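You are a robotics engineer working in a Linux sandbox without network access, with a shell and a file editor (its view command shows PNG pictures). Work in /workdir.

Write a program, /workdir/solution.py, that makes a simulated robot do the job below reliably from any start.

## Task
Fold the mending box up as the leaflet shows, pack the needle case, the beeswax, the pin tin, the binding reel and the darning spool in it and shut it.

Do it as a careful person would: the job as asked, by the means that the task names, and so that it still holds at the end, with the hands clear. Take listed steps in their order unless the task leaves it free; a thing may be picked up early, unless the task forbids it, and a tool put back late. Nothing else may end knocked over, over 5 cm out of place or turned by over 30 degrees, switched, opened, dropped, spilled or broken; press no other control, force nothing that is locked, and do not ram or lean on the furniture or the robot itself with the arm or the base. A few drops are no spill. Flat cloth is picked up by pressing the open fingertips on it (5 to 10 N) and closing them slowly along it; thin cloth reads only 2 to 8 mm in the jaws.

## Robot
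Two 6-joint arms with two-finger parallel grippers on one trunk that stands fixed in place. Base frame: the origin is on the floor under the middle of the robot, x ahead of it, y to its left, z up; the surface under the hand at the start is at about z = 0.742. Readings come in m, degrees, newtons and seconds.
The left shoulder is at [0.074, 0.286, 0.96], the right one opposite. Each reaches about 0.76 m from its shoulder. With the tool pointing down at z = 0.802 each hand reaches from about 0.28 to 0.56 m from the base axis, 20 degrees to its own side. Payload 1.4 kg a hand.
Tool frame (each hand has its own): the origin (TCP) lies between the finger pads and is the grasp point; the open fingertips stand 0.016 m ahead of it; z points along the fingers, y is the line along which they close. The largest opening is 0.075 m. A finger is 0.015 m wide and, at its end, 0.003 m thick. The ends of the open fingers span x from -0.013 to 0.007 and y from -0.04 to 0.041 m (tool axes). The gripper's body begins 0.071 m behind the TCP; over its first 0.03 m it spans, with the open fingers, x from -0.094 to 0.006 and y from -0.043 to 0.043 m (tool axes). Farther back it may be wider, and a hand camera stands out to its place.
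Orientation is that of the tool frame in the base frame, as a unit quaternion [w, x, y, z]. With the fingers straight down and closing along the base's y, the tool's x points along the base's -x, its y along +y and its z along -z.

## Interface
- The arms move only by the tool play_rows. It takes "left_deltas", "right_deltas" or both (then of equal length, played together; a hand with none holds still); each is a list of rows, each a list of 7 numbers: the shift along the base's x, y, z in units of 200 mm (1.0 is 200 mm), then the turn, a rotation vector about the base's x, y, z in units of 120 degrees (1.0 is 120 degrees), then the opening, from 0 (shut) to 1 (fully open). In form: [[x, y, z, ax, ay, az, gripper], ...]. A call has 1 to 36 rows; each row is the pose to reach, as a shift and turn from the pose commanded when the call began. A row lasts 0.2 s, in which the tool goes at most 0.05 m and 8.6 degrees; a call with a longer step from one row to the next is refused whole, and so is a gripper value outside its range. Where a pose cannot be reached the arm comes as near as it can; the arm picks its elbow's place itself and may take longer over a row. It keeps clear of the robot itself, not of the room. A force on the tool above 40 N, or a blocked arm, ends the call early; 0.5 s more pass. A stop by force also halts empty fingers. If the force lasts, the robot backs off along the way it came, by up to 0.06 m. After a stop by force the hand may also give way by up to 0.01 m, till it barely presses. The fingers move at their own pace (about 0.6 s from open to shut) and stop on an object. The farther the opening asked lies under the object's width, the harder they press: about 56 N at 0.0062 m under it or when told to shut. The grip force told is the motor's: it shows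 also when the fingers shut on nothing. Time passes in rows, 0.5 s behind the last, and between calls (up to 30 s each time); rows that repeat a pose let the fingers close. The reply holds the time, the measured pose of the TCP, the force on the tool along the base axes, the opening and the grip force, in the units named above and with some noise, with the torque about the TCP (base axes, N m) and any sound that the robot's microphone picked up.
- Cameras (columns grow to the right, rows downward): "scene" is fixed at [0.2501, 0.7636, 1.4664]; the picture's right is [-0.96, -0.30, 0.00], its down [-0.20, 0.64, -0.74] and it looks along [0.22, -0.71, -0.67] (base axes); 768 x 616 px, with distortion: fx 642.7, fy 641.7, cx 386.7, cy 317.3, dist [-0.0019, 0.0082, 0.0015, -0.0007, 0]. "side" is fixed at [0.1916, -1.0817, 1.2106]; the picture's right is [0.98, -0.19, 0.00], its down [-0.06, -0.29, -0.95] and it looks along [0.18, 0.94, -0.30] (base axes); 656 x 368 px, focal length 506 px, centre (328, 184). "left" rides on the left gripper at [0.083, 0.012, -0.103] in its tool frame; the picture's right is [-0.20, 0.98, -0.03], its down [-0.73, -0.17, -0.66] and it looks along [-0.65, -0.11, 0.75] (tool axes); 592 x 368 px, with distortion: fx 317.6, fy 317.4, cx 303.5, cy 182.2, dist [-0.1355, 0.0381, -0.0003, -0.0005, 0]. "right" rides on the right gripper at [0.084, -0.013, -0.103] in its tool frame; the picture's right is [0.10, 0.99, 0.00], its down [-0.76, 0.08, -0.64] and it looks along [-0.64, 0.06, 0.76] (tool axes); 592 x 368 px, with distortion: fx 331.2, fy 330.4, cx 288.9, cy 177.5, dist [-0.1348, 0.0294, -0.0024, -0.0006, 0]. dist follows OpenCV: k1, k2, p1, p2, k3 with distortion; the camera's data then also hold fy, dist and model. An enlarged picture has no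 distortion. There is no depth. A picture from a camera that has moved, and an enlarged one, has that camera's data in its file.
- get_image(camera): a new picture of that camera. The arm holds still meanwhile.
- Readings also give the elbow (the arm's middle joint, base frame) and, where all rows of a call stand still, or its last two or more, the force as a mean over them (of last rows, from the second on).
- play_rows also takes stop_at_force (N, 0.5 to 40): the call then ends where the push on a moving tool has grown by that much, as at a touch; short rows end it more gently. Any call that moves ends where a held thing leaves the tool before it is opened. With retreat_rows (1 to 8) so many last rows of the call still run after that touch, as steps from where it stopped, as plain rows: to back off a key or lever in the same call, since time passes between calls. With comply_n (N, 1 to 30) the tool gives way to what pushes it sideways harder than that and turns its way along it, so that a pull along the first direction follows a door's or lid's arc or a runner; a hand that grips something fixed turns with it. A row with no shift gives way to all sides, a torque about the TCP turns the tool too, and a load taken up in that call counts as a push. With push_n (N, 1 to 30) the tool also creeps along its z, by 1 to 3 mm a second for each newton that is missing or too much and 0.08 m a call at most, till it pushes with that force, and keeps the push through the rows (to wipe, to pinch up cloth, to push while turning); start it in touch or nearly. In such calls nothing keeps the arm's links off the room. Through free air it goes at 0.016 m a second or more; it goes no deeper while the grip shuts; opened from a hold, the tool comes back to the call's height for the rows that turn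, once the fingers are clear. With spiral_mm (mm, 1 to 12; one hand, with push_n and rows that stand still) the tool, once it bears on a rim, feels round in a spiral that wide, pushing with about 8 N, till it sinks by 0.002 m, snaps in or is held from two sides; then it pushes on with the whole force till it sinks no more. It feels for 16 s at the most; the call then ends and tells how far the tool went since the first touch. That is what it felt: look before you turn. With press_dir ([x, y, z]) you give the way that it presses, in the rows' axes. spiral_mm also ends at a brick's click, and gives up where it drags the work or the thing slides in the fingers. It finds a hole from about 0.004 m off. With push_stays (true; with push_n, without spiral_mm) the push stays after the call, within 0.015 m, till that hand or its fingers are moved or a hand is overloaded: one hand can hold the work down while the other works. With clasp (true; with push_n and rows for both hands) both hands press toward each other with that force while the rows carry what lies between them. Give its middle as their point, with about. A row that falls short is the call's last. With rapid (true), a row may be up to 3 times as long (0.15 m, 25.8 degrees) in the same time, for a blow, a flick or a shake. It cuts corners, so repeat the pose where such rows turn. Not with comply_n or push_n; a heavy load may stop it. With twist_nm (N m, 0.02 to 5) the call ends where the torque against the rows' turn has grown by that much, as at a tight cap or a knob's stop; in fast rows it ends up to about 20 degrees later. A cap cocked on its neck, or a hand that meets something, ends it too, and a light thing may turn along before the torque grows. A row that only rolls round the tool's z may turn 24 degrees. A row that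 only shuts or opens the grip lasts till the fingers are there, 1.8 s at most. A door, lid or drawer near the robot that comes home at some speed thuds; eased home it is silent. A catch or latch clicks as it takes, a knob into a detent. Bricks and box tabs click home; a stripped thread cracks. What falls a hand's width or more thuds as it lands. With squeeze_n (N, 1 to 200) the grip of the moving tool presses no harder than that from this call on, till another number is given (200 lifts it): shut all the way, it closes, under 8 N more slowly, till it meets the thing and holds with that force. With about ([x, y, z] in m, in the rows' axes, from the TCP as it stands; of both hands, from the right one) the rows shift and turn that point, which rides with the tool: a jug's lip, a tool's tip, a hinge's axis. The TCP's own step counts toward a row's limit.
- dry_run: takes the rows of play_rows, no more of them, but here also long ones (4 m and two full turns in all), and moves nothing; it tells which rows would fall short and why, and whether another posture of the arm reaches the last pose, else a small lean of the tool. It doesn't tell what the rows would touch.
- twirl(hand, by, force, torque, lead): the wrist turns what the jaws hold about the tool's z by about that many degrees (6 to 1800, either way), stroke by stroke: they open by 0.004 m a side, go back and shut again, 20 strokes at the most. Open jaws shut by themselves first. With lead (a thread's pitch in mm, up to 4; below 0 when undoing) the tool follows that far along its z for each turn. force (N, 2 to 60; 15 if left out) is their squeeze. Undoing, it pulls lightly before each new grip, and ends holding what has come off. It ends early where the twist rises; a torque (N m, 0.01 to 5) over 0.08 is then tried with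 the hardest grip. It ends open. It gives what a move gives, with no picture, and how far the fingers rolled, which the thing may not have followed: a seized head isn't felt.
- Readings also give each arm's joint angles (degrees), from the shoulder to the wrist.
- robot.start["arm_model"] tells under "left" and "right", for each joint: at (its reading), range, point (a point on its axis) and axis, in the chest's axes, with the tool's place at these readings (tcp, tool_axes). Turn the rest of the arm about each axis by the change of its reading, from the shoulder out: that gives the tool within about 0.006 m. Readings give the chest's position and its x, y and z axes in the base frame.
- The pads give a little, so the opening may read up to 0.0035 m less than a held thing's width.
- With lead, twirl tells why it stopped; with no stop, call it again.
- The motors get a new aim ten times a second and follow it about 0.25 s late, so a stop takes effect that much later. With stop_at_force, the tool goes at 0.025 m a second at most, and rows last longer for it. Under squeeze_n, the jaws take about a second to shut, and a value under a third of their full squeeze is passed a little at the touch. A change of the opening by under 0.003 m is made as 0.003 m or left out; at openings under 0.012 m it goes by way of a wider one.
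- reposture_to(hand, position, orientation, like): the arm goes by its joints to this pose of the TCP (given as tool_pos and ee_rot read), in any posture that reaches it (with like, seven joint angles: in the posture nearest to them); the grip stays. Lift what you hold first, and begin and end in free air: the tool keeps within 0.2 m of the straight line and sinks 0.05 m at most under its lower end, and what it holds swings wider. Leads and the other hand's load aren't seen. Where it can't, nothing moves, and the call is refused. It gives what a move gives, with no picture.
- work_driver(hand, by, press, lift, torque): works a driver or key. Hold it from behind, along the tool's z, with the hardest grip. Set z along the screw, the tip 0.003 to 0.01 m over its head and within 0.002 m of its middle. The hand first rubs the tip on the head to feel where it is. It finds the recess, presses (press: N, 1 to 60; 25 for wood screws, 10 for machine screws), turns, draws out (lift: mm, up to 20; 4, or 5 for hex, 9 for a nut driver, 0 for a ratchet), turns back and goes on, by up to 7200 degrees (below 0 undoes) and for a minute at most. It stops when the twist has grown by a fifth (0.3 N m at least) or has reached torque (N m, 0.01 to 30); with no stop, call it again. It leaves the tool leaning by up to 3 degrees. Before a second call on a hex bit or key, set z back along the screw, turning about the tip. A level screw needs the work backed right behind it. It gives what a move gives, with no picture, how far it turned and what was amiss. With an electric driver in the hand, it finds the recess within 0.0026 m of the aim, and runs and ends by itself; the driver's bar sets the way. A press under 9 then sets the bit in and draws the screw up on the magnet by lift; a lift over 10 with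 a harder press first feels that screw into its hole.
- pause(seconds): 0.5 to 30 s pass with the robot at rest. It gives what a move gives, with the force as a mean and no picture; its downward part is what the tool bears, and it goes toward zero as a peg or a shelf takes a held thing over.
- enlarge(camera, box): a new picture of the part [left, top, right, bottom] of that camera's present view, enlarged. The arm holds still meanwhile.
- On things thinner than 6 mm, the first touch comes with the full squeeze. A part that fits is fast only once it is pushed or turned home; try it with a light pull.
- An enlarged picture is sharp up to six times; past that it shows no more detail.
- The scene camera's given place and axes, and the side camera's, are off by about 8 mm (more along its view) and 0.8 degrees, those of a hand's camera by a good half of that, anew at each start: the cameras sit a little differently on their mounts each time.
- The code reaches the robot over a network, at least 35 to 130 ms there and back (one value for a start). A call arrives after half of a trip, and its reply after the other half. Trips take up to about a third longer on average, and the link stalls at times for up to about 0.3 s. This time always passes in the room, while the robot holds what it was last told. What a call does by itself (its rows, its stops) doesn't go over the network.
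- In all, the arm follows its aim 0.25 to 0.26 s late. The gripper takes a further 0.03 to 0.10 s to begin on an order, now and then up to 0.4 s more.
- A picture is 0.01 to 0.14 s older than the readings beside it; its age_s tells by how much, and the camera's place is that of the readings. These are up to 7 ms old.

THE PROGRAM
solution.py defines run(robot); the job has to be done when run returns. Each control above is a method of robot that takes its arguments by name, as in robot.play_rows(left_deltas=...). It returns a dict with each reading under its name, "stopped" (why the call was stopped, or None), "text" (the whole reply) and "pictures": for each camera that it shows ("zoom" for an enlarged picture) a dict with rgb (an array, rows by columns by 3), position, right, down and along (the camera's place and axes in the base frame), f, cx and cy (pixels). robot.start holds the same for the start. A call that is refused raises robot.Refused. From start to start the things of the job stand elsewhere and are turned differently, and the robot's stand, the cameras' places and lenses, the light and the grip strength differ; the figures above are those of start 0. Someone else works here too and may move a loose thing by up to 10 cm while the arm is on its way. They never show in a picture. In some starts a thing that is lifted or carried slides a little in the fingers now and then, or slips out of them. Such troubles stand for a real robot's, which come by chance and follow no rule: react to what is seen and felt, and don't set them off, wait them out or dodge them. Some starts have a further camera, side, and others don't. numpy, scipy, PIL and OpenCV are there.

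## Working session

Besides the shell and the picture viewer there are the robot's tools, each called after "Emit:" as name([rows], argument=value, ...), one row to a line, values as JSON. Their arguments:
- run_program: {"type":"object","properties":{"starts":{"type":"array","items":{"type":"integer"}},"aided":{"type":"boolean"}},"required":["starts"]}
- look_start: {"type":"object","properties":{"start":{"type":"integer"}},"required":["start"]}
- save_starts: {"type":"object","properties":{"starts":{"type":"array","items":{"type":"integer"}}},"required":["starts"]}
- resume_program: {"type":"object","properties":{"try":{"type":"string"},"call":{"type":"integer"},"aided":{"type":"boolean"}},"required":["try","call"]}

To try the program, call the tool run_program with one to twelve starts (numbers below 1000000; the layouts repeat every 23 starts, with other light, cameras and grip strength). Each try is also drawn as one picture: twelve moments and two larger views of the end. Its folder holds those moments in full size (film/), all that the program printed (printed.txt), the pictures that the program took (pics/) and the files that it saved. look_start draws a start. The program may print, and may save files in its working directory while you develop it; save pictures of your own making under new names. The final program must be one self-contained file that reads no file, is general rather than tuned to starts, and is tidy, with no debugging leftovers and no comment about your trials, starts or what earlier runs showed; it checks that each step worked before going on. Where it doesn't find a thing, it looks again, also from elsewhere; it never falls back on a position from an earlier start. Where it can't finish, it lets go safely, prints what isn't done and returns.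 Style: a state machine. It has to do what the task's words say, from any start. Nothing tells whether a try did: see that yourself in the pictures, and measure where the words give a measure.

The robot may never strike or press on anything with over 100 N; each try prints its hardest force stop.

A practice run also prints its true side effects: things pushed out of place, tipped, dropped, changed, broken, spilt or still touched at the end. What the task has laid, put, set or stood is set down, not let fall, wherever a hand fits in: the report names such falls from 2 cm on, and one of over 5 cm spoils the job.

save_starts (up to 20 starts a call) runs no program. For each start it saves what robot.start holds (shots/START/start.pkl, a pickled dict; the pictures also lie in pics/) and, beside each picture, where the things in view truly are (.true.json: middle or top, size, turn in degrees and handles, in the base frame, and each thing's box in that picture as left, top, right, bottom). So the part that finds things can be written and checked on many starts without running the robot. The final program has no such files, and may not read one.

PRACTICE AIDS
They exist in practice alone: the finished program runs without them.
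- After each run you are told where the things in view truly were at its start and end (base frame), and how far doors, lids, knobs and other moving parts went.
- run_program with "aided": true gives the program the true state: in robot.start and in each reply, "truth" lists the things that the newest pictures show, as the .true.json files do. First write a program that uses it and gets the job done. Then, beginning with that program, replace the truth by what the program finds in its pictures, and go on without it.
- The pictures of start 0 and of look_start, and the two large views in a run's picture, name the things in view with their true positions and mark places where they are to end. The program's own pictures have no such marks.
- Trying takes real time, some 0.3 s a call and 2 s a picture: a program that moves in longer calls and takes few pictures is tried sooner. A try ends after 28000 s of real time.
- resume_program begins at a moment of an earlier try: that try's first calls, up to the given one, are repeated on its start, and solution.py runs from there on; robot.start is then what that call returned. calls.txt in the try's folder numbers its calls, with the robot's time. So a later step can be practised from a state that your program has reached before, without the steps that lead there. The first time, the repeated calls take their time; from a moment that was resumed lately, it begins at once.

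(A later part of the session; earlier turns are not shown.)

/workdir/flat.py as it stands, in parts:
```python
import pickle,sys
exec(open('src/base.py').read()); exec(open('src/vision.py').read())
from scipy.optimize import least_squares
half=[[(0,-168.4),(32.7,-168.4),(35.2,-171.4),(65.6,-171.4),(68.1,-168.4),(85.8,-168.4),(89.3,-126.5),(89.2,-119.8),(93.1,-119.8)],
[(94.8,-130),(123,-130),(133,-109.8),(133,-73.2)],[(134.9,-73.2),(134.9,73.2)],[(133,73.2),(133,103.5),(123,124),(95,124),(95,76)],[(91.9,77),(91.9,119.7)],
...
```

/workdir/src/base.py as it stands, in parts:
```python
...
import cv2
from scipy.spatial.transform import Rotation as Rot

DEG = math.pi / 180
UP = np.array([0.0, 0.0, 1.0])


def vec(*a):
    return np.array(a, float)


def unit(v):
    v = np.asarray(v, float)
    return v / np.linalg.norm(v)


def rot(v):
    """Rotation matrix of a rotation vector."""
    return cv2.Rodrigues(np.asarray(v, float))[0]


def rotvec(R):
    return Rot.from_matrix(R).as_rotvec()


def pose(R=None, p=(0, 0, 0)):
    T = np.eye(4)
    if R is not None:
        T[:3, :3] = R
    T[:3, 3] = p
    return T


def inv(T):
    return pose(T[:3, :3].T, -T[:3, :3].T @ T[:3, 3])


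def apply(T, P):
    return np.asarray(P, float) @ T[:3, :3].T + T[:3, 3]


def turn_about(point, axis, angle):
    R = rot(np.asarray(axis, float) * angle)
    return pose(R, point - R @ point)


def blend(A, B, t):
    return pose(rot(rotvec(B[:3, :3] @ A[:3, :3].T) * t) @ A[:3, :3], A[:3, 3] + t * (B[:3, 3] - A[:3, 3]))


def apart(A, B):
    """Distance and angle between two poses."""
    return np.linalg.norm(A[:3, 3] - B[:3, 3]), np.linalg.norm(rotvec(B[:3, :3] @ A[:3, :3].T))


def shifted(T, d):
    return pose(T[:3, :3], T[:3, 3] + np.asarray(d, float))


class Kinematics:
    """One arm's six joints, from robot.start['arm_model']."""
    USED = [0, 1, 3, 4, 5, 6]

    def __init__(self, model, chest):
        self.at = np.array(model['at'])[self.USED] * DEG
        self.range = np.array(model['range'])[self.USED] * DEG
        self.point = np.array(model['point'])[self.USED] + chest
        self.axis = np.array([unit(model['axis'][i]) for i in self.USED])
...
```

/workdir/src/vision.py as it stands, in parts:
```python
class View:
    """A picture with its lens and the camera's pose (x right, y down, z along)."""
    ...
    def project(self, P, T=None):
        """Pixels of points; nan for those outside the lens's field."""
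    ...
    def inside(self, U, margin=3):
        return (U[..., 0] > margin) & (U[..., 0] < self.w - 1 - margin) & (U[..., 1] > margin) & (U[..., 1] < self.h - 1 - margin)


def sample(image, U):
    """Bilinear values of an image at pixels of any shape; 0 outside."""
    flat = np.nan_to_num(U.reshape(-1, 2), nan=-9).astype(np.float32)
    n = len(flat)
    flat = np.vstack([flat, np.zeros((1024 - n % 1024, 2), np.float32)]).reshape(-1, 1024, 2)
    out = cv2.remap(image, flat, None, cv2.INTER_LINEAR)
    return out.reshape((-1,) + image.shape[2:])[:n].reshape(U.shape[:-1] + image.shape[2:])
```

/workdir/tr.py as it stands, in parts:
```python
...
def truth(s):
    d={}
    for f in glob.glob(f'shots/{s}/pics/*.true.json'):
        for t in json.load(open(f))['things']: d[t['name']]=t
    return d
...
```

View /workdir/pics/m.png

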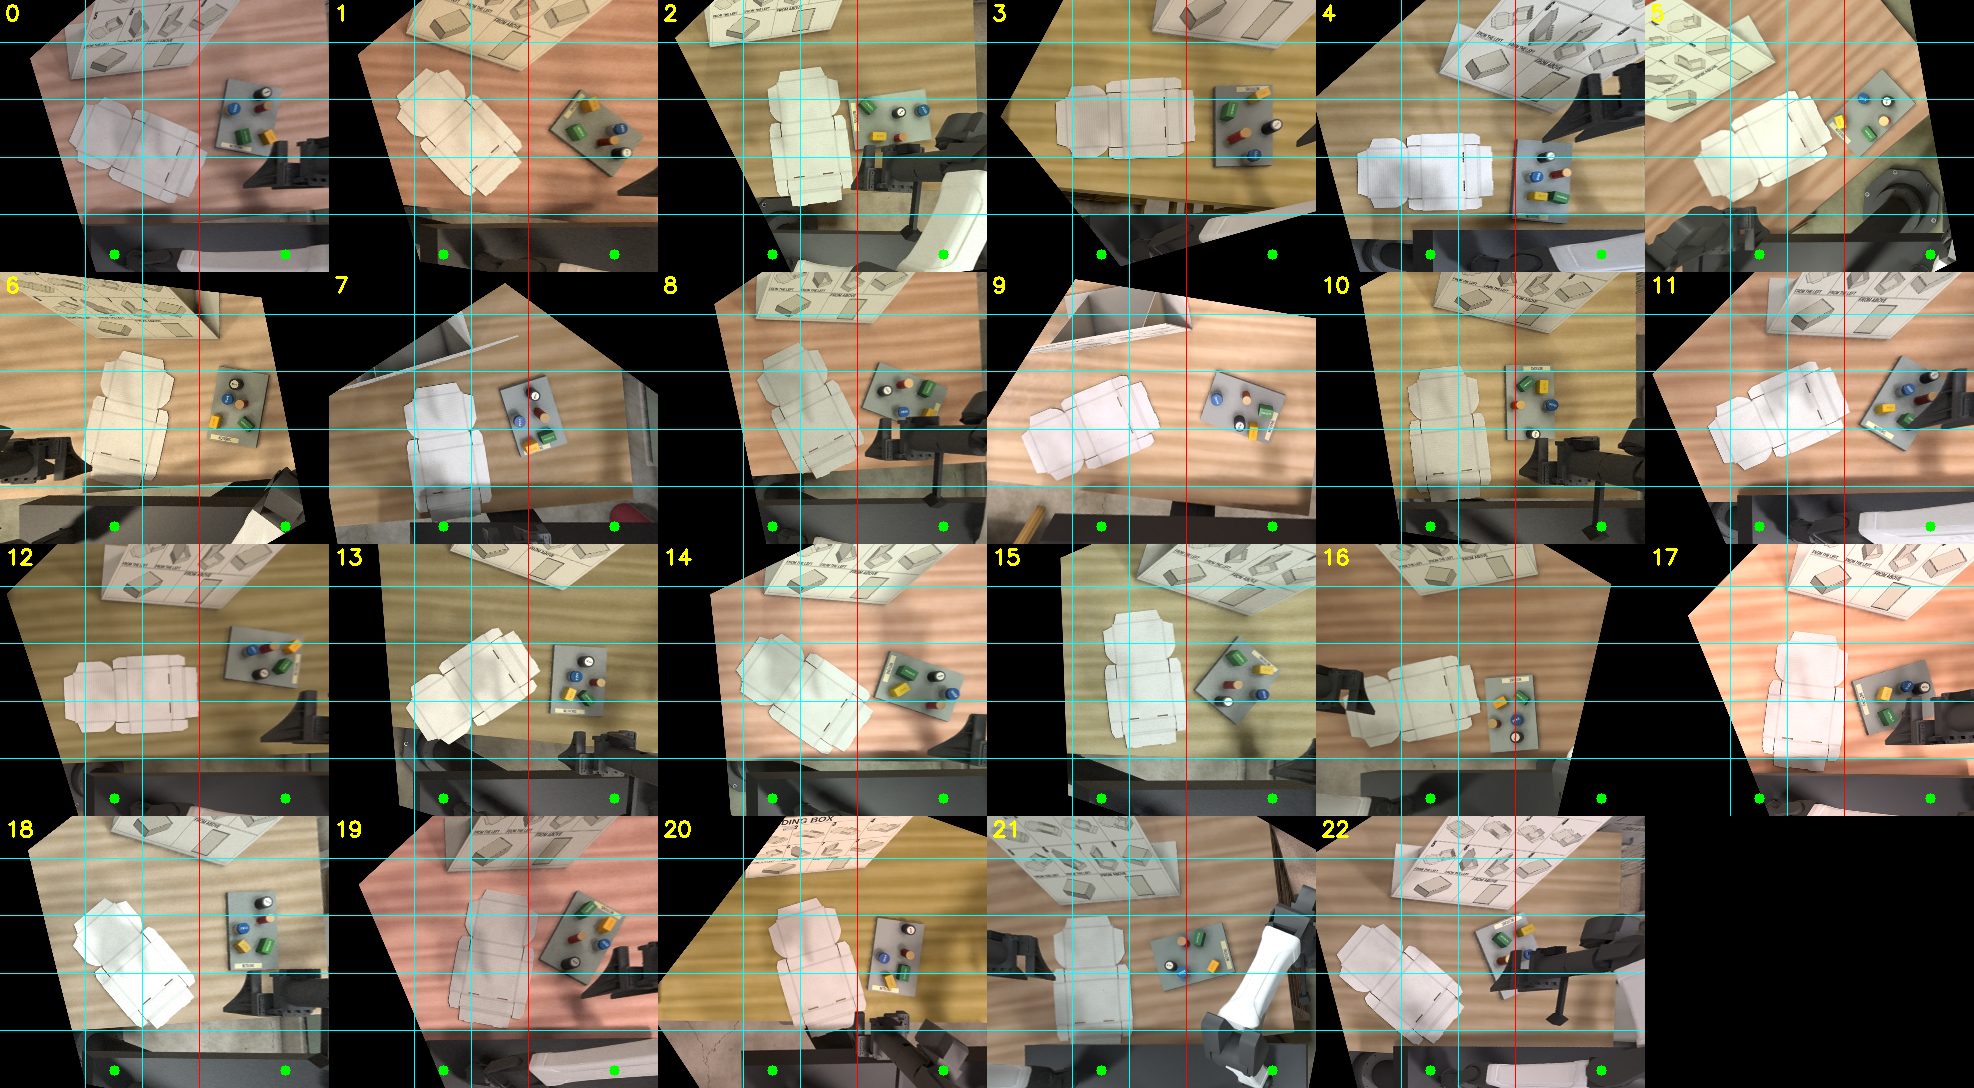

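```bash
cd /workdir
python3 - <<'E'
s=open('src/base.py').read()
i=s.index('class Kinematics')
s=s[:i].replace("from scipy.spatial.transform","from scipy.optimize import least_squares\nfrom scipy.spatial.transform")
s+='''def aimed(z, x):
    """Tool orientation with the fingers along z and the camera side as near to x as can be."""
    z, x = unit(z), np.asarray(x, float)
    x = unit(x - z * (z @ x))
    return np.column_stack([x, np.cross(z, x), z])


def heading(T):
    return math.atan2(T[1, 0], T[0, 0])


def wrap(angle):
    return (angle + math.pi) % (2 * math.pi) - math.pi


class Stuck(Exception):
    """A step cannot be carried out as things stand."""
'''
s=s.replace("DEG = math.pi / 180\n","DEG = math.pi / 180\nMM = 0.001\n")
open('src/base.py','w').write(s)
E
cat > src/carton.py <<'E'


# ---------------------------------------------------------------------------------------------
# The carton: rigid panels on creases. Flat coordinates in mm: x to the right, y toward the lid.
# ---------------------------------------------------------------------------------------------

THICK = 3 * MM
HALF_W, HALF_D, WALL = 91.5, 76.55, 43.3
PANELS = {}


def add_panel(name, parent, hinge, away, outline, creases):
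    """`creases` numbers the sides of the outline that are folds rather than cuts."""
    PANELS[name] = dict(parent=parent, hinge=vec(*hinge, 0) * MM, axis=np.cross(vec(*away, 0), UP),
                        outline=np.array(outline, float) * MM, creases=creases)


def add_pair(name, parent, hinge, away, outline, creases):
    for side, m in (('L', vec(-1, 1)), ('R', vec(1, 1))):
        add_panel(name + side, parent if parent in PANELS else parent + side, hinge * m, away * m, outline * m, creases)


def mirrored(*half):
    return list(half) + [(-x, y) for x, y in reversed(half)]


add_panel('floor', None, (0, 0), (0, 1), mirrored((91.5, -76.55), (91.5, 76.55)), (0, 1, 2, 3))
add_pair('side', 'floor', (91.5, 0), (1, 0), [(91.5, -73.2), (134.9, -73.2), (134.9, 73.2), (91.5, 73.2)], (0, 2, 3))
add_pair('ear', 'side', (114, -73.2), (0, -1), [(94.8, -73.2), (94.8, -130), (123, -130), (133, -109.8), (133, -73.2)], (4,))
add_pair('rear', 'side', (114, 73.2), (0, 1), [(133, 73.2), (133, 103.5), (123, 124), (95, 124), (95, 73.2)], (4,))
add_panel('front', 'floor', (0, -76.55), (0, -1), mirrored((93.1, -119.8), (93.1, -76.55)), (1, 3))
add_panel('top', 'front', (0, -119.8), (0, -1), mirrored((89.3, -126.5), (89.3, -119.8)), (1, 3))
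add_panel('inner', 'top', (0, -126.5), (0, -1),
          mirrored((32.7, -168.4), (35.2, -171.4), (65.6, -171.4), (68.1, -168.4), (85.8, -168.4), (89.3, -126.5)), (5,))
add_panel('back', 'floor', (0, 76.55), (0, 1), mirrored((91.9, 76.55), (91.9, 119.7)), (1, 3))
add_panel('lid', 'back', (0, 119.7), (0, 1), mirrored((88.4, 119.7), (88.4, 263.2)), (0, 1, 2, 3))
add_pair('wing', 'lid', (87, 191), (1, 0), [(88.4, 126.3), (95.3, 128.3), (101.1, 132.3), (108.2, 140), (115.4, 150.9),
                                            (122.3, 164.9), (122.3, 243), (88.4, 256.2)], (7,))
add_panel('flap', 'lid', (0, 263.2), (0, 1), mirrored((82.8, 263.2), (70.6, 298.4)), (3,))
SLOT = np.array([(32.2, -72.9), (32.2, -68.4), (68.6, -68.4), (68.6, -72.9)]) * MM
NAMES = list(PANELS)


def cut_points(spacing=4 * MM):
    """Points along all cut edges, with their outward normals and their panel's number."""
    found = []
    loops = [(i, p['outline'], p['creases'], 1) for i, p in enumerate(PANELS.values())]
    for index, outline, creases, outward in loops + [(0, SLOT * (m, 1), (), -1) for m in (1, -1)]:
        sense = outward * np.sign(cv2.contourArea(outline.astype(np.float32), True))
        for k, (a, b) in enumerate(zip(outline, np.roll(outline, -1, 0))):
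            length = np.linalg.norm(b - a)
            if k not in creases and length > 6 * MM:
                t = (b - a) / length
                for s in np.linspace(2.5 * MM, length - 2.5 * MM, int(length / spacing)):
                    found.append([*(a + s * t), 0, sense * t[1], -sense * t[0], 0, index])
    found = np.array(found)
    return found[:, :3], found[:, 3:6], found[:, 6].astype(int)


CUT_AT, CUT_OUT, CUT_OF = cut_points()


def within(polygon, P):
    a, b = polygon, np.roll(polygon, -1, 0)
    x, y = P[:, :1], P[:, 1:2]
    spans = (a[:, 1] > y) != (b[:, 1] > y)
    return (spans & (x < a[:, 0] + (y - a[:, 1]) * (b[:, 0] - a[:, 0]) / (b[:, 1] - a[:, 1] + 1e-12))).sum(1) % 2 == 1


class Carton:
    """The pose of the floor's middle, and each crease's angle in degrees."""

    def __init__(self, T, angles=None):
        self.T = T
        self.angles = dict.fromkeys(NAMES[1:], 0.0)
        self.angles.update(angles or {})
        frames = {'floor': T}
        for name in NAMES[1:]:
            p = PANELS[name]
            frames[name] = frames[p['parent']] @ turn_about(p['hinge'], p['axis'], self.angles[name] * DEG)
        self.frame = frames
        self.stack = np.array(list(frames.values()))

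    def __getitem__(self, name):
        return self.angles[name]

    def bent(self, **angles):
        return Carton(self.T, {**self.angles, **angles})

    def placed(self, T):
        return Carton(T, self.angles)

    def at(self, x, y, z=0.0, panel='floor'):
        return apply(self.frame[panel], vec(x, y, z) * MM)

    def along(self, x, y, z=0.0, panel='floor'):
        return self.frame[panel][:3, :3] @ vec(x, y, z)

    def carry(self, index, flat):
        """Where flat points on the numbered panels are."""
        F = self.stack[index]
        return np.einsum('nij,nj->ni', F[:, :3, :3], flat) + F[:, :3, 3]

    def hides(self, eye, P, own):
        """Which points lie behind another panel than their own."""
        hidden = np.zeros(len(P), bool)
        for i, panel in enumerate(PANELS.values()):
            back = inv(self.stack[i])
            e, Q = apply(back, eye), apply(back, P)
            face = np.sign(e[2]) * THICK / 2
            k = np.where(((Q[:, 2] - face) * np.sign(e[2]) < -0.6 * MM) & (own != i))[0]
            if len(k):
                hit = Q[k] + (e - Q[k]) * ((face - Q[k, 2]) / (e[2] - Q[k, 2]))[:, None]
                hidden[k] |= within(panel['outline'], hit)
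        return hidden
E
cat > src/arm.py <<'E'


# ---------------------------------------------------------------------------------------------
# The arms
# ---------------------------------------------------------------------------------------------

OPEN = 0.075
TIP = vec(0, 0, 0.016)
JOINTS = [0, 1, 3, 4, 5, 6]
FRICTION = vec(0.13, 0.22, 0.22, 0.15, 0.15, 0.18) * DEG
# What calibration finds: joint zeros, mount tilt, mount shift, camera turn, camera shift, wrist give.
ERROR_USUAL = np.r_[np.zeros(6), 0, -1.2 * DEG, np.zeros(9), 0.4 * DEG]
ERROR_SPREAD = np.r_[vec(1.5, 1.5, 1.2, 2.5, 2.5, 3, 0.3, 0.4) * DEG, [0.015] * 3, [0.4 * DEG] * 3, [0.005] * 3, 0.15 * DEG]


def tip_at(R, tip):
    """Tool pose with the point between the fingertips at `tip`."""
    return pose(R, np.asarray(tip, float) - R @ TIP)


class Arm:
    """One arm: its joints, the errors of its readings, and what it was last told."""

    def __init__(self, side, start):
        model, chest = start['arm_model'][side], np.array(start['chest position'])
        self.side = side
        self.at = np.array(model['at'])[JOINTS] * DEG
        self.low, self.high = (np.array(model['range'])[JOINTS] + (1.5, -1.5)).T * DEG
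        self.low[2] = 27 * DEG
        self.point = np.array(model['point'])[JOINTS] + chest
        self.axis = np.array([unit(model['axis'][i]) for i in JOINTS])
        self.tool = pose(Rot.from_matrix(np.array(model['tool_axes']).T).as_matrix(), np.array(model['tcp']) + chest)
        self.errors = ERROR_USUAL.copy()
        self.read(start)
        self.mount = inv(self.reading) @ View(start['pictures'][side]).T
        self.gap = min(self.width, OPEN)
        self.restart()

    def read(self, reply):
        if self.side + '_tool_pos' in reply:
            w, x, y, z = reply[self.side + '_ee_rot']
            self.reading = pose(Rot.from_quat([x, y, z, w]).as_matrix(), reply[self.side + '_tool_pos'])
            self.q = self.solve(self.reading, np.array(reply[self.side + '_joint angles'])[JOINTS] * DEG, True)[0]
            self.force = np.array(reply.get(self.side + '_mean force', reply[self.side + '_contact_force']))
            self.width = reply[self.side + '_grip_width']

    def restart(self):
        """Take the present reading as what was last commanded."""
        self.command, self.goal = self.reading.copy(), self.q.copy()
        self.slip, self.bias = np.zeros(6), np.zeros(3)

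    def chain(self, q):
        """Tool pose, and a point and the axis of each joint, of the ideal arm."""
        T, points, axes = np.eye(4), [], []
        for p, a, d in zip(self.point, self.axis, q - self.at):
            points.append(T[:3, :3] @ p + T[:3, 3])
            axes.append(T[:3, :3] @ a)
            T = T @ turn_about(p, a, d)
        return T @ self.tool, np.array(points), np.array(axes)

    def true_chain(self, q, errors=None):
        """The same for the real arm, at joint readings q."""
        e = self.errors if errors is None else errors
        pitch, swing = q[1] + q[2] + q[3], q[4] - math.pi / 2
        load = vec(0, 0, 0, 1.3 * math.sin(pitch), -0.55 * math.sin(swing) * -math.cos(pitch), 0)
        T, points, axes = self.chain(q + e[:6] + e[17] * load + 0.08 * DEG * np.tanh(load / 0.05))
        M = shifted(turn_about(self.point[0], vec(e[6], e[7], 0), 1), e[8:11])
        return M @ T, apply(M, points), axes @ M[:3, :3].T

    def camera(self, q, errors=None):
        e = self.errors if errors is None else errors
        return self.true_chain(q, e)[0] @ self.mount @ pose(rot(e[11:14]), e[14:17])

    @property
    def T(self):
        return self.true_chain(self.q)[0]

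    @property
    def aim(self):
        return self.true_chain(self.goal)[0]

    @property
    def tip(self):
        return apply(self.T, TIP)

    def solve(self, T, q, ideal=False):
        """Joint readings near q for a tool pose, and whether they reach it."""
        last = 9.0
        for _ in range(30):
            now, points, axes = self.chain(q) if ideal else self.true_chain(q)
            e = np.r_[T[:3, 3] - now[:3, 3], 0.2 * cv2.Rodrigues(T[:3, :3] @ now[:3, :3].T)[0].ravel()]
            size = np.linalg.norm(e)
            if size < 3e-5 or abs(last - size) < 2e-6:
                break
            J = np.vstack([np.cross(axes, now[:3, 3] - points).T, 0.2 * axes.T])
            dq = J.T @ np.linalg.solve(J @ J.T + 1e-5 * np.eye(6), e)
            q, last = q + dq * min(1.0, 0.5 / np.abs(dq).max()), size
            if not ideal:
                q = np.clip(q, self.low, self.high)
        return q, size < 2e-4

    def reach(self, T):
        """Joint readings for a tool pose, or None."""
        wrist = apply(T, [-0.0445, 0, -0.17]) - self.point[0]
        q = vec(math.atan2(wrist[1], wrist[0]) * self.axis[0, 2], 45 * DEG, 85 * DEG, 45 * DEG, 90 * DEG, 0)
        now, _, axes = self.chain(q)
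        tilted = rot(np.cross(now[:3, 2], T[:3, 2])) @ now[:3, 0]
        q[5] = math.atan2(np.cross(tilted, T[:3, 0]) @ T[:3, 2], tilted @ T[:3, 0]) * np.sign(axes[5] @ now[:3, 2])
        q, ok = self.solve(T, np.clip(q, self.low, self.high))
        return q if ok else None

    def hand_balls(self, gap):
        """Balls (x, y, z, radius; tool frame) that cover the fingers, the gripper and its camera."""
        balls = []
        for back, radius, across in ((2, 2, (4, 0, -5)), (8, 2.5, (4, -3, -10)), (16, 3, (3, -6, -15)), (25, 4, (2, -9, -20)),
                                     (36, 6, (0, -13, -26)), (49, 9, (-3, -18, -33)), (63, 12, (-6, -25, -44)),
                                     (79, 14, (-8, -32, -56, -80))):
            balls += [(x, m * (gap / MM / 2 + radius), 16 - back, radius) for x in across for m in (1, -1)]
        balls += [(x, y, -82, 13) for x in (-6, -31, -57, -82) for y in (-31, 0, 31)]
        balls += [(-44, 0, z, 31) for z in (-112, -140, -168)] + [(-80, 0, -103, 14)]
        lens = self.mount[:3, 3] / MM - 12 * self.mount[:3, 2]
        balls += [(*(lens + t * (vec(-16, 0, -122) - lens)), 18 if t == 0 else 8) for t in np.arange(0, 1, 0.17)]
        return np.array(balls) * MM

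    def balls(self, q, gap):
        """Balls that cover the whole arm, in the base frame."""
        T, p, axes = self.true_chain(q)
        hand = self.hand_balls(gap)
        links = [(*(p[j] + t * (p[j + 1] - p[j])), 0.048) for j in (1, 2) for t in np.linspace(0, 1, 6)]
        forearm_side = 0.05 * np.cross(unit(p[3] - p[2]), axes[2])
        links += [(*(p[2] + t * (p[3] - p[2]) + (1 - t) * forearm_side), 0.04) for t in (0.25, 0.5)]
        outward = unit(p[4] - apply(T, [-0.0445, 0, -0.166]))
        links += [(*(p[4] + 0.02 * outward), 0.038), (*(p[3] + p[4]) / 2, 0.04)]
        return np.vstack([np.c_[apply(T, hand[:, :3]), hand[:, 3]], links])


class Rig:
    """Moves one or both arms along paths of joint readings."""

    def __init__(self, robot):
        self.robot = robot
        self.left, self.right = self.arms = [Arm(side, robot.start) for side in ('left', 'right')]
        self.heard = ''

    def other(self, arm):
        return self.right if arm is self.left else self.left

    def take(self, reply):
        for arm in self.arms:
            arm.read(reply)
        self.heard += ' '.join(line for line in reply['text'].splitlines() if 'sound' in line or 'heard' in line)
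        return reply

    def play(self, tracks, speed=0.15, spin=35, **options):
        """tracks: for each arm equally many (joint readings, opening); speed in m/s, spin in degrees/s."""
        keys = {arm: np.array([np.r_[arm.goal, arm.gap]] + [np.r_[q, gap] for q, gap in track]) for arm, track in tracks.items()}
        spans = []
        for arm, K in keys.items():
            P = [arm.chain(k[:6])[0] for k in K]
            halfway = [arm.chain(k[:6])[0] for k in (K[1:] + K[:-1]) / 2]
            steps = 2.1 * np.array([np.maximum(apart(a, m), apart(m, b)) for a, m, b in zip(P, halfway, P[1:])])
            change = np.abs(np.diff(K, axis=0))
            spans += [steps[:, 0] / speed, steps[:, 1] / DEG / spin, change[:, :6].max(1) / DEG / 45, change[:, 6] / min(0.1, 2 * speed)]
        clock = np.r_[0, np.cumsum(np.max(spans, 0) + 1e-6)]
        times = np.linspace(0, clock[-1], int(clock[-1] / 0.2) + 2)[1:]
        for part in np.array_split(times, (len(times) + 35) // 36):
            rows = {arm.side + '_deltas': self.rows(arm, np.array([np.interp(part, clock, k) for k in K.T]).T) for arm, K in keys.items()}
            reply = self.take(self.robot.play_rows(**rows, **options))
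            if reply['stopped']:
                for arm in keys:
                    arm.restart()
                raise Stuck('the move was stopped: %s' % reply['stopped'])

    @staticmethod
    def rows(arm, steps):
        """Rows for play_rows, leading each joint by the angle that its friction holds it back."""
        rows, first = [], arm.command
        for step in steps:
            arm.slip = np.clip(arm.slip + (step[:6] - arm.goal) / (0.2 * DEG), -1, 1)
            arm.goal, arm.gap = step[:6], step[6]
            T = shifted(arm.chain(arm.goal + arm.slip * FRICTION)[0], arm.bias)
            far, turn = apart(arm.command, T)
            arm.command = T = blend(arm.command, T, 1 / max(1, far / 0.049, turn / DEG / 8.5))
            row = np.r_[(T[:3, 3] - first[:3, 3]) / 0.2, rotvec(T[:3, :3] @ first[:3, :3].T) / DEG / 120, np.clip(arm.gap / OPEN, 0, 1)]
            rows.append(row.tolist())
        return rows

    def trace(self, paths):
        """Joint tracks for straight moves through (tool pose, opening) stations."""
        paths = {arm: [(arm.aim, arm.gap)] + list(path) for arm, path in paths.items()}
        tracks = {arm: [(arm.goal, arm.gap)] for arm in paths}
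        for i in range(1, len(next(iter(paths.values())))):
            far, turn = np.max([apart(path[i - 1][0], path[i][0]) for path in paths.values()], 0)
            count = int(max(far / 0.012, turn / DEG / 5)) + 1
            for arm, path in paths.items():
                (A, a), (B, b) = path[i - 1], path[i]
                for t in np.arange(1, count + 1) / count:
                    q, ok = arm.solve(blend(A, B, t), tracks[arm][-1][0])
                    if not ok:
                        raise Stuck('the %s hand cannot reach' % arm.side)
                    tracks[arm].append((q, a + t * (b - a)))
        return {arm: track[1:] for arm, track in tracks.items()}

    def follow(self, paths, speed=0.1, **options):
        self.play(self.trace(paths), speed, **options)

    def move(self, arm, *poses, gap=None, speed=0.1, **options):
        self.follow({arm: [(T, arm.gap if gap is None else gap) for T in poses or [arm.aim]]}, speed, **options)

    def settle(self, *arms, within=0.7 * MM):
        """In free air: nudge the hands until they stand where they were sent."""
        for gain in (0.8, 0.7, 0.6, 0.6):
            off = {arm: apply(arm.aim, TIP) - arm.tip for arm in arms}
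            off = {arm: d for arm, d in off.items() if np.linalg.norm(d) > within}
            if not off:
                return
            for arm, d in off.items():
                arm.bias = np.clip(arm.bias + gain * d, -0.015, 0.015)
            self.play({arm: [(arm.goal, arm.gap)] for arm in off})
E
cat > src/track.py <<'E'


class Shot(View):
    """A view made ready for finding the carton's edges. `slack` is the doubt in its pose (rad, m)."""

    def __init__(self, pic, T=None, balls=None, slack=(0.1 * DEG, 0.5 * MM)):
        super().__init__(pic)
        self.T = self.T if T is None else T
        self.balls, self.slack = balls, np.repeat(slack, 3)
        self.colour = cv2.GaussianBlur(self.rgb.astype(np.float32), (0, 0), 0.8)
        self.pale = self.colour @ np.float32([0, 0.3, 0.7])
        bright = self.colour.max(2)
        dark = (bright < 0.36 * np.percentile(bright, 90)).astype(np.uint8)
        size = max(9, int(self.f[0] / 160) | 1)
        self.dark = cv2.dilate(cv2.erode(dark, np.ones((size + 6, size + 6))), np.ones((size + 18, size + 18)))

    def behind_robot(self, P, eye):
        if self.balls is None:
            return np.zeros(len(P), bool)
        centre, radius = self.balls[:, :3] - eye, self.balls[:, 3] + 3 * MM
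        keep = np.linalg.norm(centre, axis=1) > radius + 0.02
        centre, radius = centre[keep], radius[keep]
        far = np.linalg.norm(P - eye, axis=1, keepdims=True)
        t = (P - eye) / far @ centre.T
        return (((centre ** 2).sum(1) - t ** 2 < radius ** 2) & (t > 0) & (t < far + radius)).any(1)

    def edges(self, box, T, panels):
        """The cut edges in sight: panel numbers, flat points, pixels, outward normals, and whether it must get darker outward."""
        eye = T[:3, 3]
        k = np.where(np.isin(CUT_OF, [NAMES.index(name) for name in panels]))[0]
        index, R = CUT_OF[k], box.stack[CUT_OF[k], :3, :3]
        toward = eye - box.carry(index, CUT_AT[k])
        toward /= np.linalg.norm(toward, axis=1, keepdims=True)
        facing = (toward * R[:, :, 2]).sum(1)
        flat = CUT_AT[k] + np.sign(facing)[:, None] * UP * THICK / 2
        P, out = box.carry(index, flat), np.einsum('nij,nj->ni', R, CUT_OUT[k])
        U = self.project(P, T)
        t = self.project(P + np.cross(R[:, :, 2], out) * MM, T) - U
        length = np.linalg.norm(t, axis=1)
        n = t[:, ::-1] * (1, -1) / (length[:, None] + 1e-9)
        n *= np.sign((n * (self.project(P + out * MM, T) - U)).sum(1))[:, None]
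        darker = ((toward * out).sum(1) > 0.25) | (P[:, 2] < box.T[2, 3] + 5 * MM)
        ok = self.inside(U, 6) & (sample(self.dark, U) == 0) & (length > 0.25 * MM * self.f[0] / np.linalg.norm(P - eye, axis=1))
        ok[ok] = ~box.hides(eye, P[ok], index[ok]) & ~self.behind_robot(P[ok], eye)
        return index[ok], flat[ok], U[ok], n[ok], darker[ok]

    def contrast(self, U, n, darker, offsets):
        """The step in colour across an edge, at each offset along its normal, and the brightness there."""
        steps = np.r_[offsets[0] - 0.5, offsets, offsets[-1] + 0.5]
        C = sample(self.colour, U[:, None] + n[:, None] * steps[None, :, None])
        D = C[:, :-2] - C[:, 2:]
        D = np.where(darker[:, None], D @ vec(0, 0.3, 0.7), np.abs(D).max(2))
        D[(C[:, :-2].min(2) == 0) | (C[:, 2:].min(2) == 0)] = 0
        return D, C[:, 1:-1].mean(2) + 20

    def match(self, box, T, panels, radius):
        """For each edge point in sight the nearest strong edge of the picture."""
        index, flat, U, n, darker = self.edges(box, T, panels)
        s = np.arange(-radius, radius + 0.1, 0.5)
        D, level = self.contrast(U, n, darker, s)
        i, j = np.arange(len(U)), np.clip((np.sqrt(np.maximum(D, 0)) * (1 - 0.5 * (s / radius) ** 2)).argmax(1), 1, len(s) - 2)
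        for _ in range(3):
            j = np.clip(j + np.stack([D[i, j - 1], D[i, j] + 1e-6, D[i, j + 1]]).argmax(0) - 1, 1, len(s) - 2)
        a, b, c = D[i, j - 1], D[i, j], D[i, j + 1]
        offset = s[j] + 0.5 * np.clip(0.5 * (a - c) / np.minimum(a - 2 * b + c, -1e-6), -1, 1)
        return dict(index=index, flat=flat, pixel=U + n * offset[:, None], normal=n, strong=b > 0.025 * level[i, j])

    def misses(self, box, T, found):
        return np.nan_to_num(((self.project(box.carry(found['index'], found['flat']), T) - found['pixel']) * found['normal']).sum(1), nan=9)

    def swing_onto(self, box, span):
        """The turn of the camera, within `span` degrees, that best lays the flat blank on the picture."""
        b = cv2.GaussianBlur(np.log(self.pale + 12), (0, 0), 3)
        G = np.dstack([cv2.Sobel(b, -1, 1, 0), cv2.Sobel(b, -1, 0, 1)]) / 8
        G = (G / (np.linalg.norm(G, axis=2, keepdims=True) + 0.02) * (1 - self.dark[..., None])).astype(np.float32)
        index, flat, _, n, _ = self.edges(box, self.T, NAMES)
        P, n = box.carry(index, flat)[::2], n[::2]
        turns = np.mgrid[-span:span + 0.1:0.8, -span:span + 0.1:0.8, -span:span + 0.1:2].reshape(3, -1).T
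        R = Rot.from_rotvec(turns * DEG).as_matrix()
        score = -(sample(G, self.project(apply(inv(self.T), P) @ R, np.eye(4))) * n).sum((1, 2))
        return self.T @ pose(R[score.argmax()])


def fit(box, shots, panels=NAMES, place=(0, 0, 0, 0, 0, 0), creases=None, radii=(8, 5, 3, 2)):
    """Fit the carton to its edges in the shots.

    `place` is the doubt in its pose (turns, then shifts, in its own axes) and `creases` that in each free angle.
    Returns the carton, the cameras' poses, and for each shot the edges that were looked for, marked 'good' where met.
    """
    creases = creases or {}
    spread = np.r_[place, list(creases.values()), np.concatenate([shot.slack for shot in shots])]
    own = 6 + len(creases)

    def carton(x):
        x = x * spread
        return Carton(box.T @ pose(rot(x[:3]), x[3:6]), {**box.angles, **{c: box[c] + d for c, d in zip(creases, x[6:own])}})

    def cameras(x):
        return [shot.T @ pose(rot(c[:3]), c[3:]) for shot, c in zip(shots, (x * spread)[own:].reshape(-1, 6))]

    def misses(model, poses):
        return np.concatenate([shot.misses(model, T, f) for shot, T, f in zip(shots, poses, found)])

    x, free = np.zeros(len(spread)), np.where(spread > 0)[0]
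    for radius in radii:
        model, poses = carton(x), cameras(x)
        found = [shot.match(model, T, panels, radius) for shot, T in zip(shots, poses)]
        strong = np.concatenate([f['strong'] for f in found])
        r = misses(model, poses)
        nudged = [(k, x + 1e-3 * np.eye(len(x))[k]) for k in free]
        J = np.array([(misses(carton(y), poses) if k < own else misses(model, cameras(y))) - r for k, y in nudged]).T / 1e-3
        step = np.zeros(len(free))
        for scale in (radius, radius / 2, radius / 4, radius / 4):
            w = strong / (1 + ((r + J @ step) / scale) ** 2) / max(1.0, radius / 3) ** 2
            step = -np.linalg.solve(J.T @ (J * w[:, None]) + np.eye(len(free)), J.T @ (w * r) + x[free])
        x[free] += step
    model, poses = carton(x), cameras(x)
    for shot, T, f in zip(shots, poses, found):
        f['good'] = f['strong'] & (np.abs(shot.misses(model, T, f)) < 1.2)
    return model, poses, found


def share(found):
    """How many of the edge points were met, and what part of all they are."""
    good = np.concatenate([f['good'] for f in found])
    return good.sum(), good.sum() / max(len(good), 1)


def search_blank(shot, height, cell=3 * MM):
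    """The flat blank's pose on a level plane, searched for over the whole table."""
    Y, X = np.meshgrid(np.arange(-0.6, 0.9, cell), np.arange(-0.1, 1.1, cell))
    U = shot.project(np.stack([X, Y, np.full_like(X, height)], -1))
    b = cv2.GaussianBlur(np.log(sample(shot.pale, U) + 12), (0, 0), 1.5)
    G = np.dstack([cv2.Sobel(b, -1, 0, 1), cv2.Sobel(b, -1, 1, 0)]) / 8
    G = G / (np.linalg.norm(G, axis=2, keepdims=True) + 0.015) * (shot.inside(U, 8) & (sample(shot.dark, U) == 0))[..., None]
    spectrum, best = np.fft.rfft2(G, axes=(0, 1)), (-np.inf, None)
    for yaw in np.arange(-180, 180, 2) * DEG:
        R, pattern = rot(UP * yaw), np.zeros(G.shape)
        ij = np.round(CUT_AT @ R.T / cell).astype(int)
        pattern[ij[:, 0], ij[:, 1]] = -(CUT_OUT @ R.T)[:, :2]
        score = np.fft.irfft2((spectrum * np.conj(np.fft.rfft2(pattern, axes=(0, 1)))).sum(2), X.shape)
        k = np.unravel_index(score.argmax(), X.shape)
        if score[k] > best[0]:
            best = score[k], Carton(pose(R, (X[k], Y[k], height)))
    return best[1]
E
cat > dev.py <<'E'
import pickle,sys,glob,time,os
MODS=['base','carton','vision','track','arm']+[m for m in os.environ.get('M','').split() if m]
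for m in MODS: exec(compile(open(f'/workdir/src/{m}.py').read(),f'/workdir/src/{m}.py','exec'))
np.set_printoptions(linewidth=200,suppress=True,precision=3)
E
cat > t1.py <<'E'
from dev import *
from tr import truth
for s in sorted(int(x) for x in os.listdir('shots')):
    t=time.time();st=pickle.load(open(f'shots/{s}/start.pkl','rb'));sh=Shot(st['pictures']['scene'],slack=(.8*DEG,.008))
    b=search_blank(sh,.742);b,T,f=fit(b,[sh],place=(0,0,.1,.03,.03,.008),radii=(8,6,4,3,2));tb=truth(s)['mending box']
    print(s,((b.T[:3,3]-tb['centre'])*1e3).round(),round(heading(b.T)/DEG-tb['yaw'],1),np.round(share(f),2),round(time.time()-t,1),end=' | ')
E
python3 t1.py
```

```text
0 [12.  6. -4.] 0.8 [467.   1.] 2.1 | 1 [19. -1.  2.] 0.5 [467.   1.] 2.2 | 2 [-10.  10.   1.] 0.9 [460.   1.] 2.2 | 3 [1. 2. 3.] 0.8 [467.   1.] 2.1 | 4 [-10. -12.   0.] -0.1 [467.   1.] 2.2 | 5 [-7. 16. -6.] 0.6 [467.   1.] 2.2 | 6 [3. 1. 3.] -0.6 [295.     0.95] 2.1 | 7 [-3.  2.  6.] -0.2 [424.     0.98] 2.1 | 8 [ 3. -4. -4.] 0.4 [449.   1.] 2.2 | 9 [ 8. -1.  7.] -0.1 [467.   1.] 2.2 | 10 [ 5. -7.  2.] 0.6 [424.   1.] 2.2 | 11 [ 8. -8. -2.] 0.9 [467.   1.] 2.2 | 12 [-1.  3.  7.] -0.1 [467.   1.] 2.3 | 13 [ 7. -9. -6.] 0.9 [415.   1.] 2.3 | 14 [11. -2.  1.] 0.7 [467.   1.] 2.3 | 15 [-11.  17.   5.] 0.5 [467.   1.] 2.3 | 16 [3. 2. 2.] 0.5 [423.   1.] 2.3 | 17 [-7.  9.  1.] -0.8 [467.   1.] 2.3 | 18 [-14.   1.   3.] -0.7 [467.   1.] 2.3 | 19 [ 6.  6. -4.] 0.5 [467.   1.] 2.2 | 20 [ 10. -20.  -0.] 0.5 [415.     0.96] 2.2 | 21 [-19.  -3.  -1.] -0.1 [412.     0.88] 2.4 | 22 [-8. 12.  1.] -0.5 [459.   1.] 2.4 | 23 [ 3. -8.  2.] 1.0 [467.   1.] 2.2 | 25 [ 6.  8. -3.] 0.3 [461.     0.99] 2.1 | 28 [-3.  0. -3.] 0.4 [467.   1.] 2.1 | 29 [-1.  9.  5.] -0.3 [467.   1.] 2.3 | 30 [-12.  -1.  -1.] -0.4 [391.   1.] 2.2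 | 32 [8. 3. 2.] 0.5 [467.   1.] 2.3 | 39 [-1.  6. -1.] 0.4 [418.   1.] 2.2 | 43 [ 4. 16.  1.] -0.2 [216.     0.79] 2.2 | 44 [-4.  8. -2.] -0.0 [411.     0.98] 2.4 | 45 [5. 4. 1.] -0.1 [467.   1.] 2.4 | 46 [-1.  0.  2.] 0.1 [467.   1.] 2.3 | 48 [-8.  5.  3.] -0.7 [402.   1.] 2.3 | 52 [ 16.  18. -11.] -1.4 [431.   1.] 2.7 | 53 [-12.   5.   2.] 0.0 [419.     0.99] 2.4 | 
```

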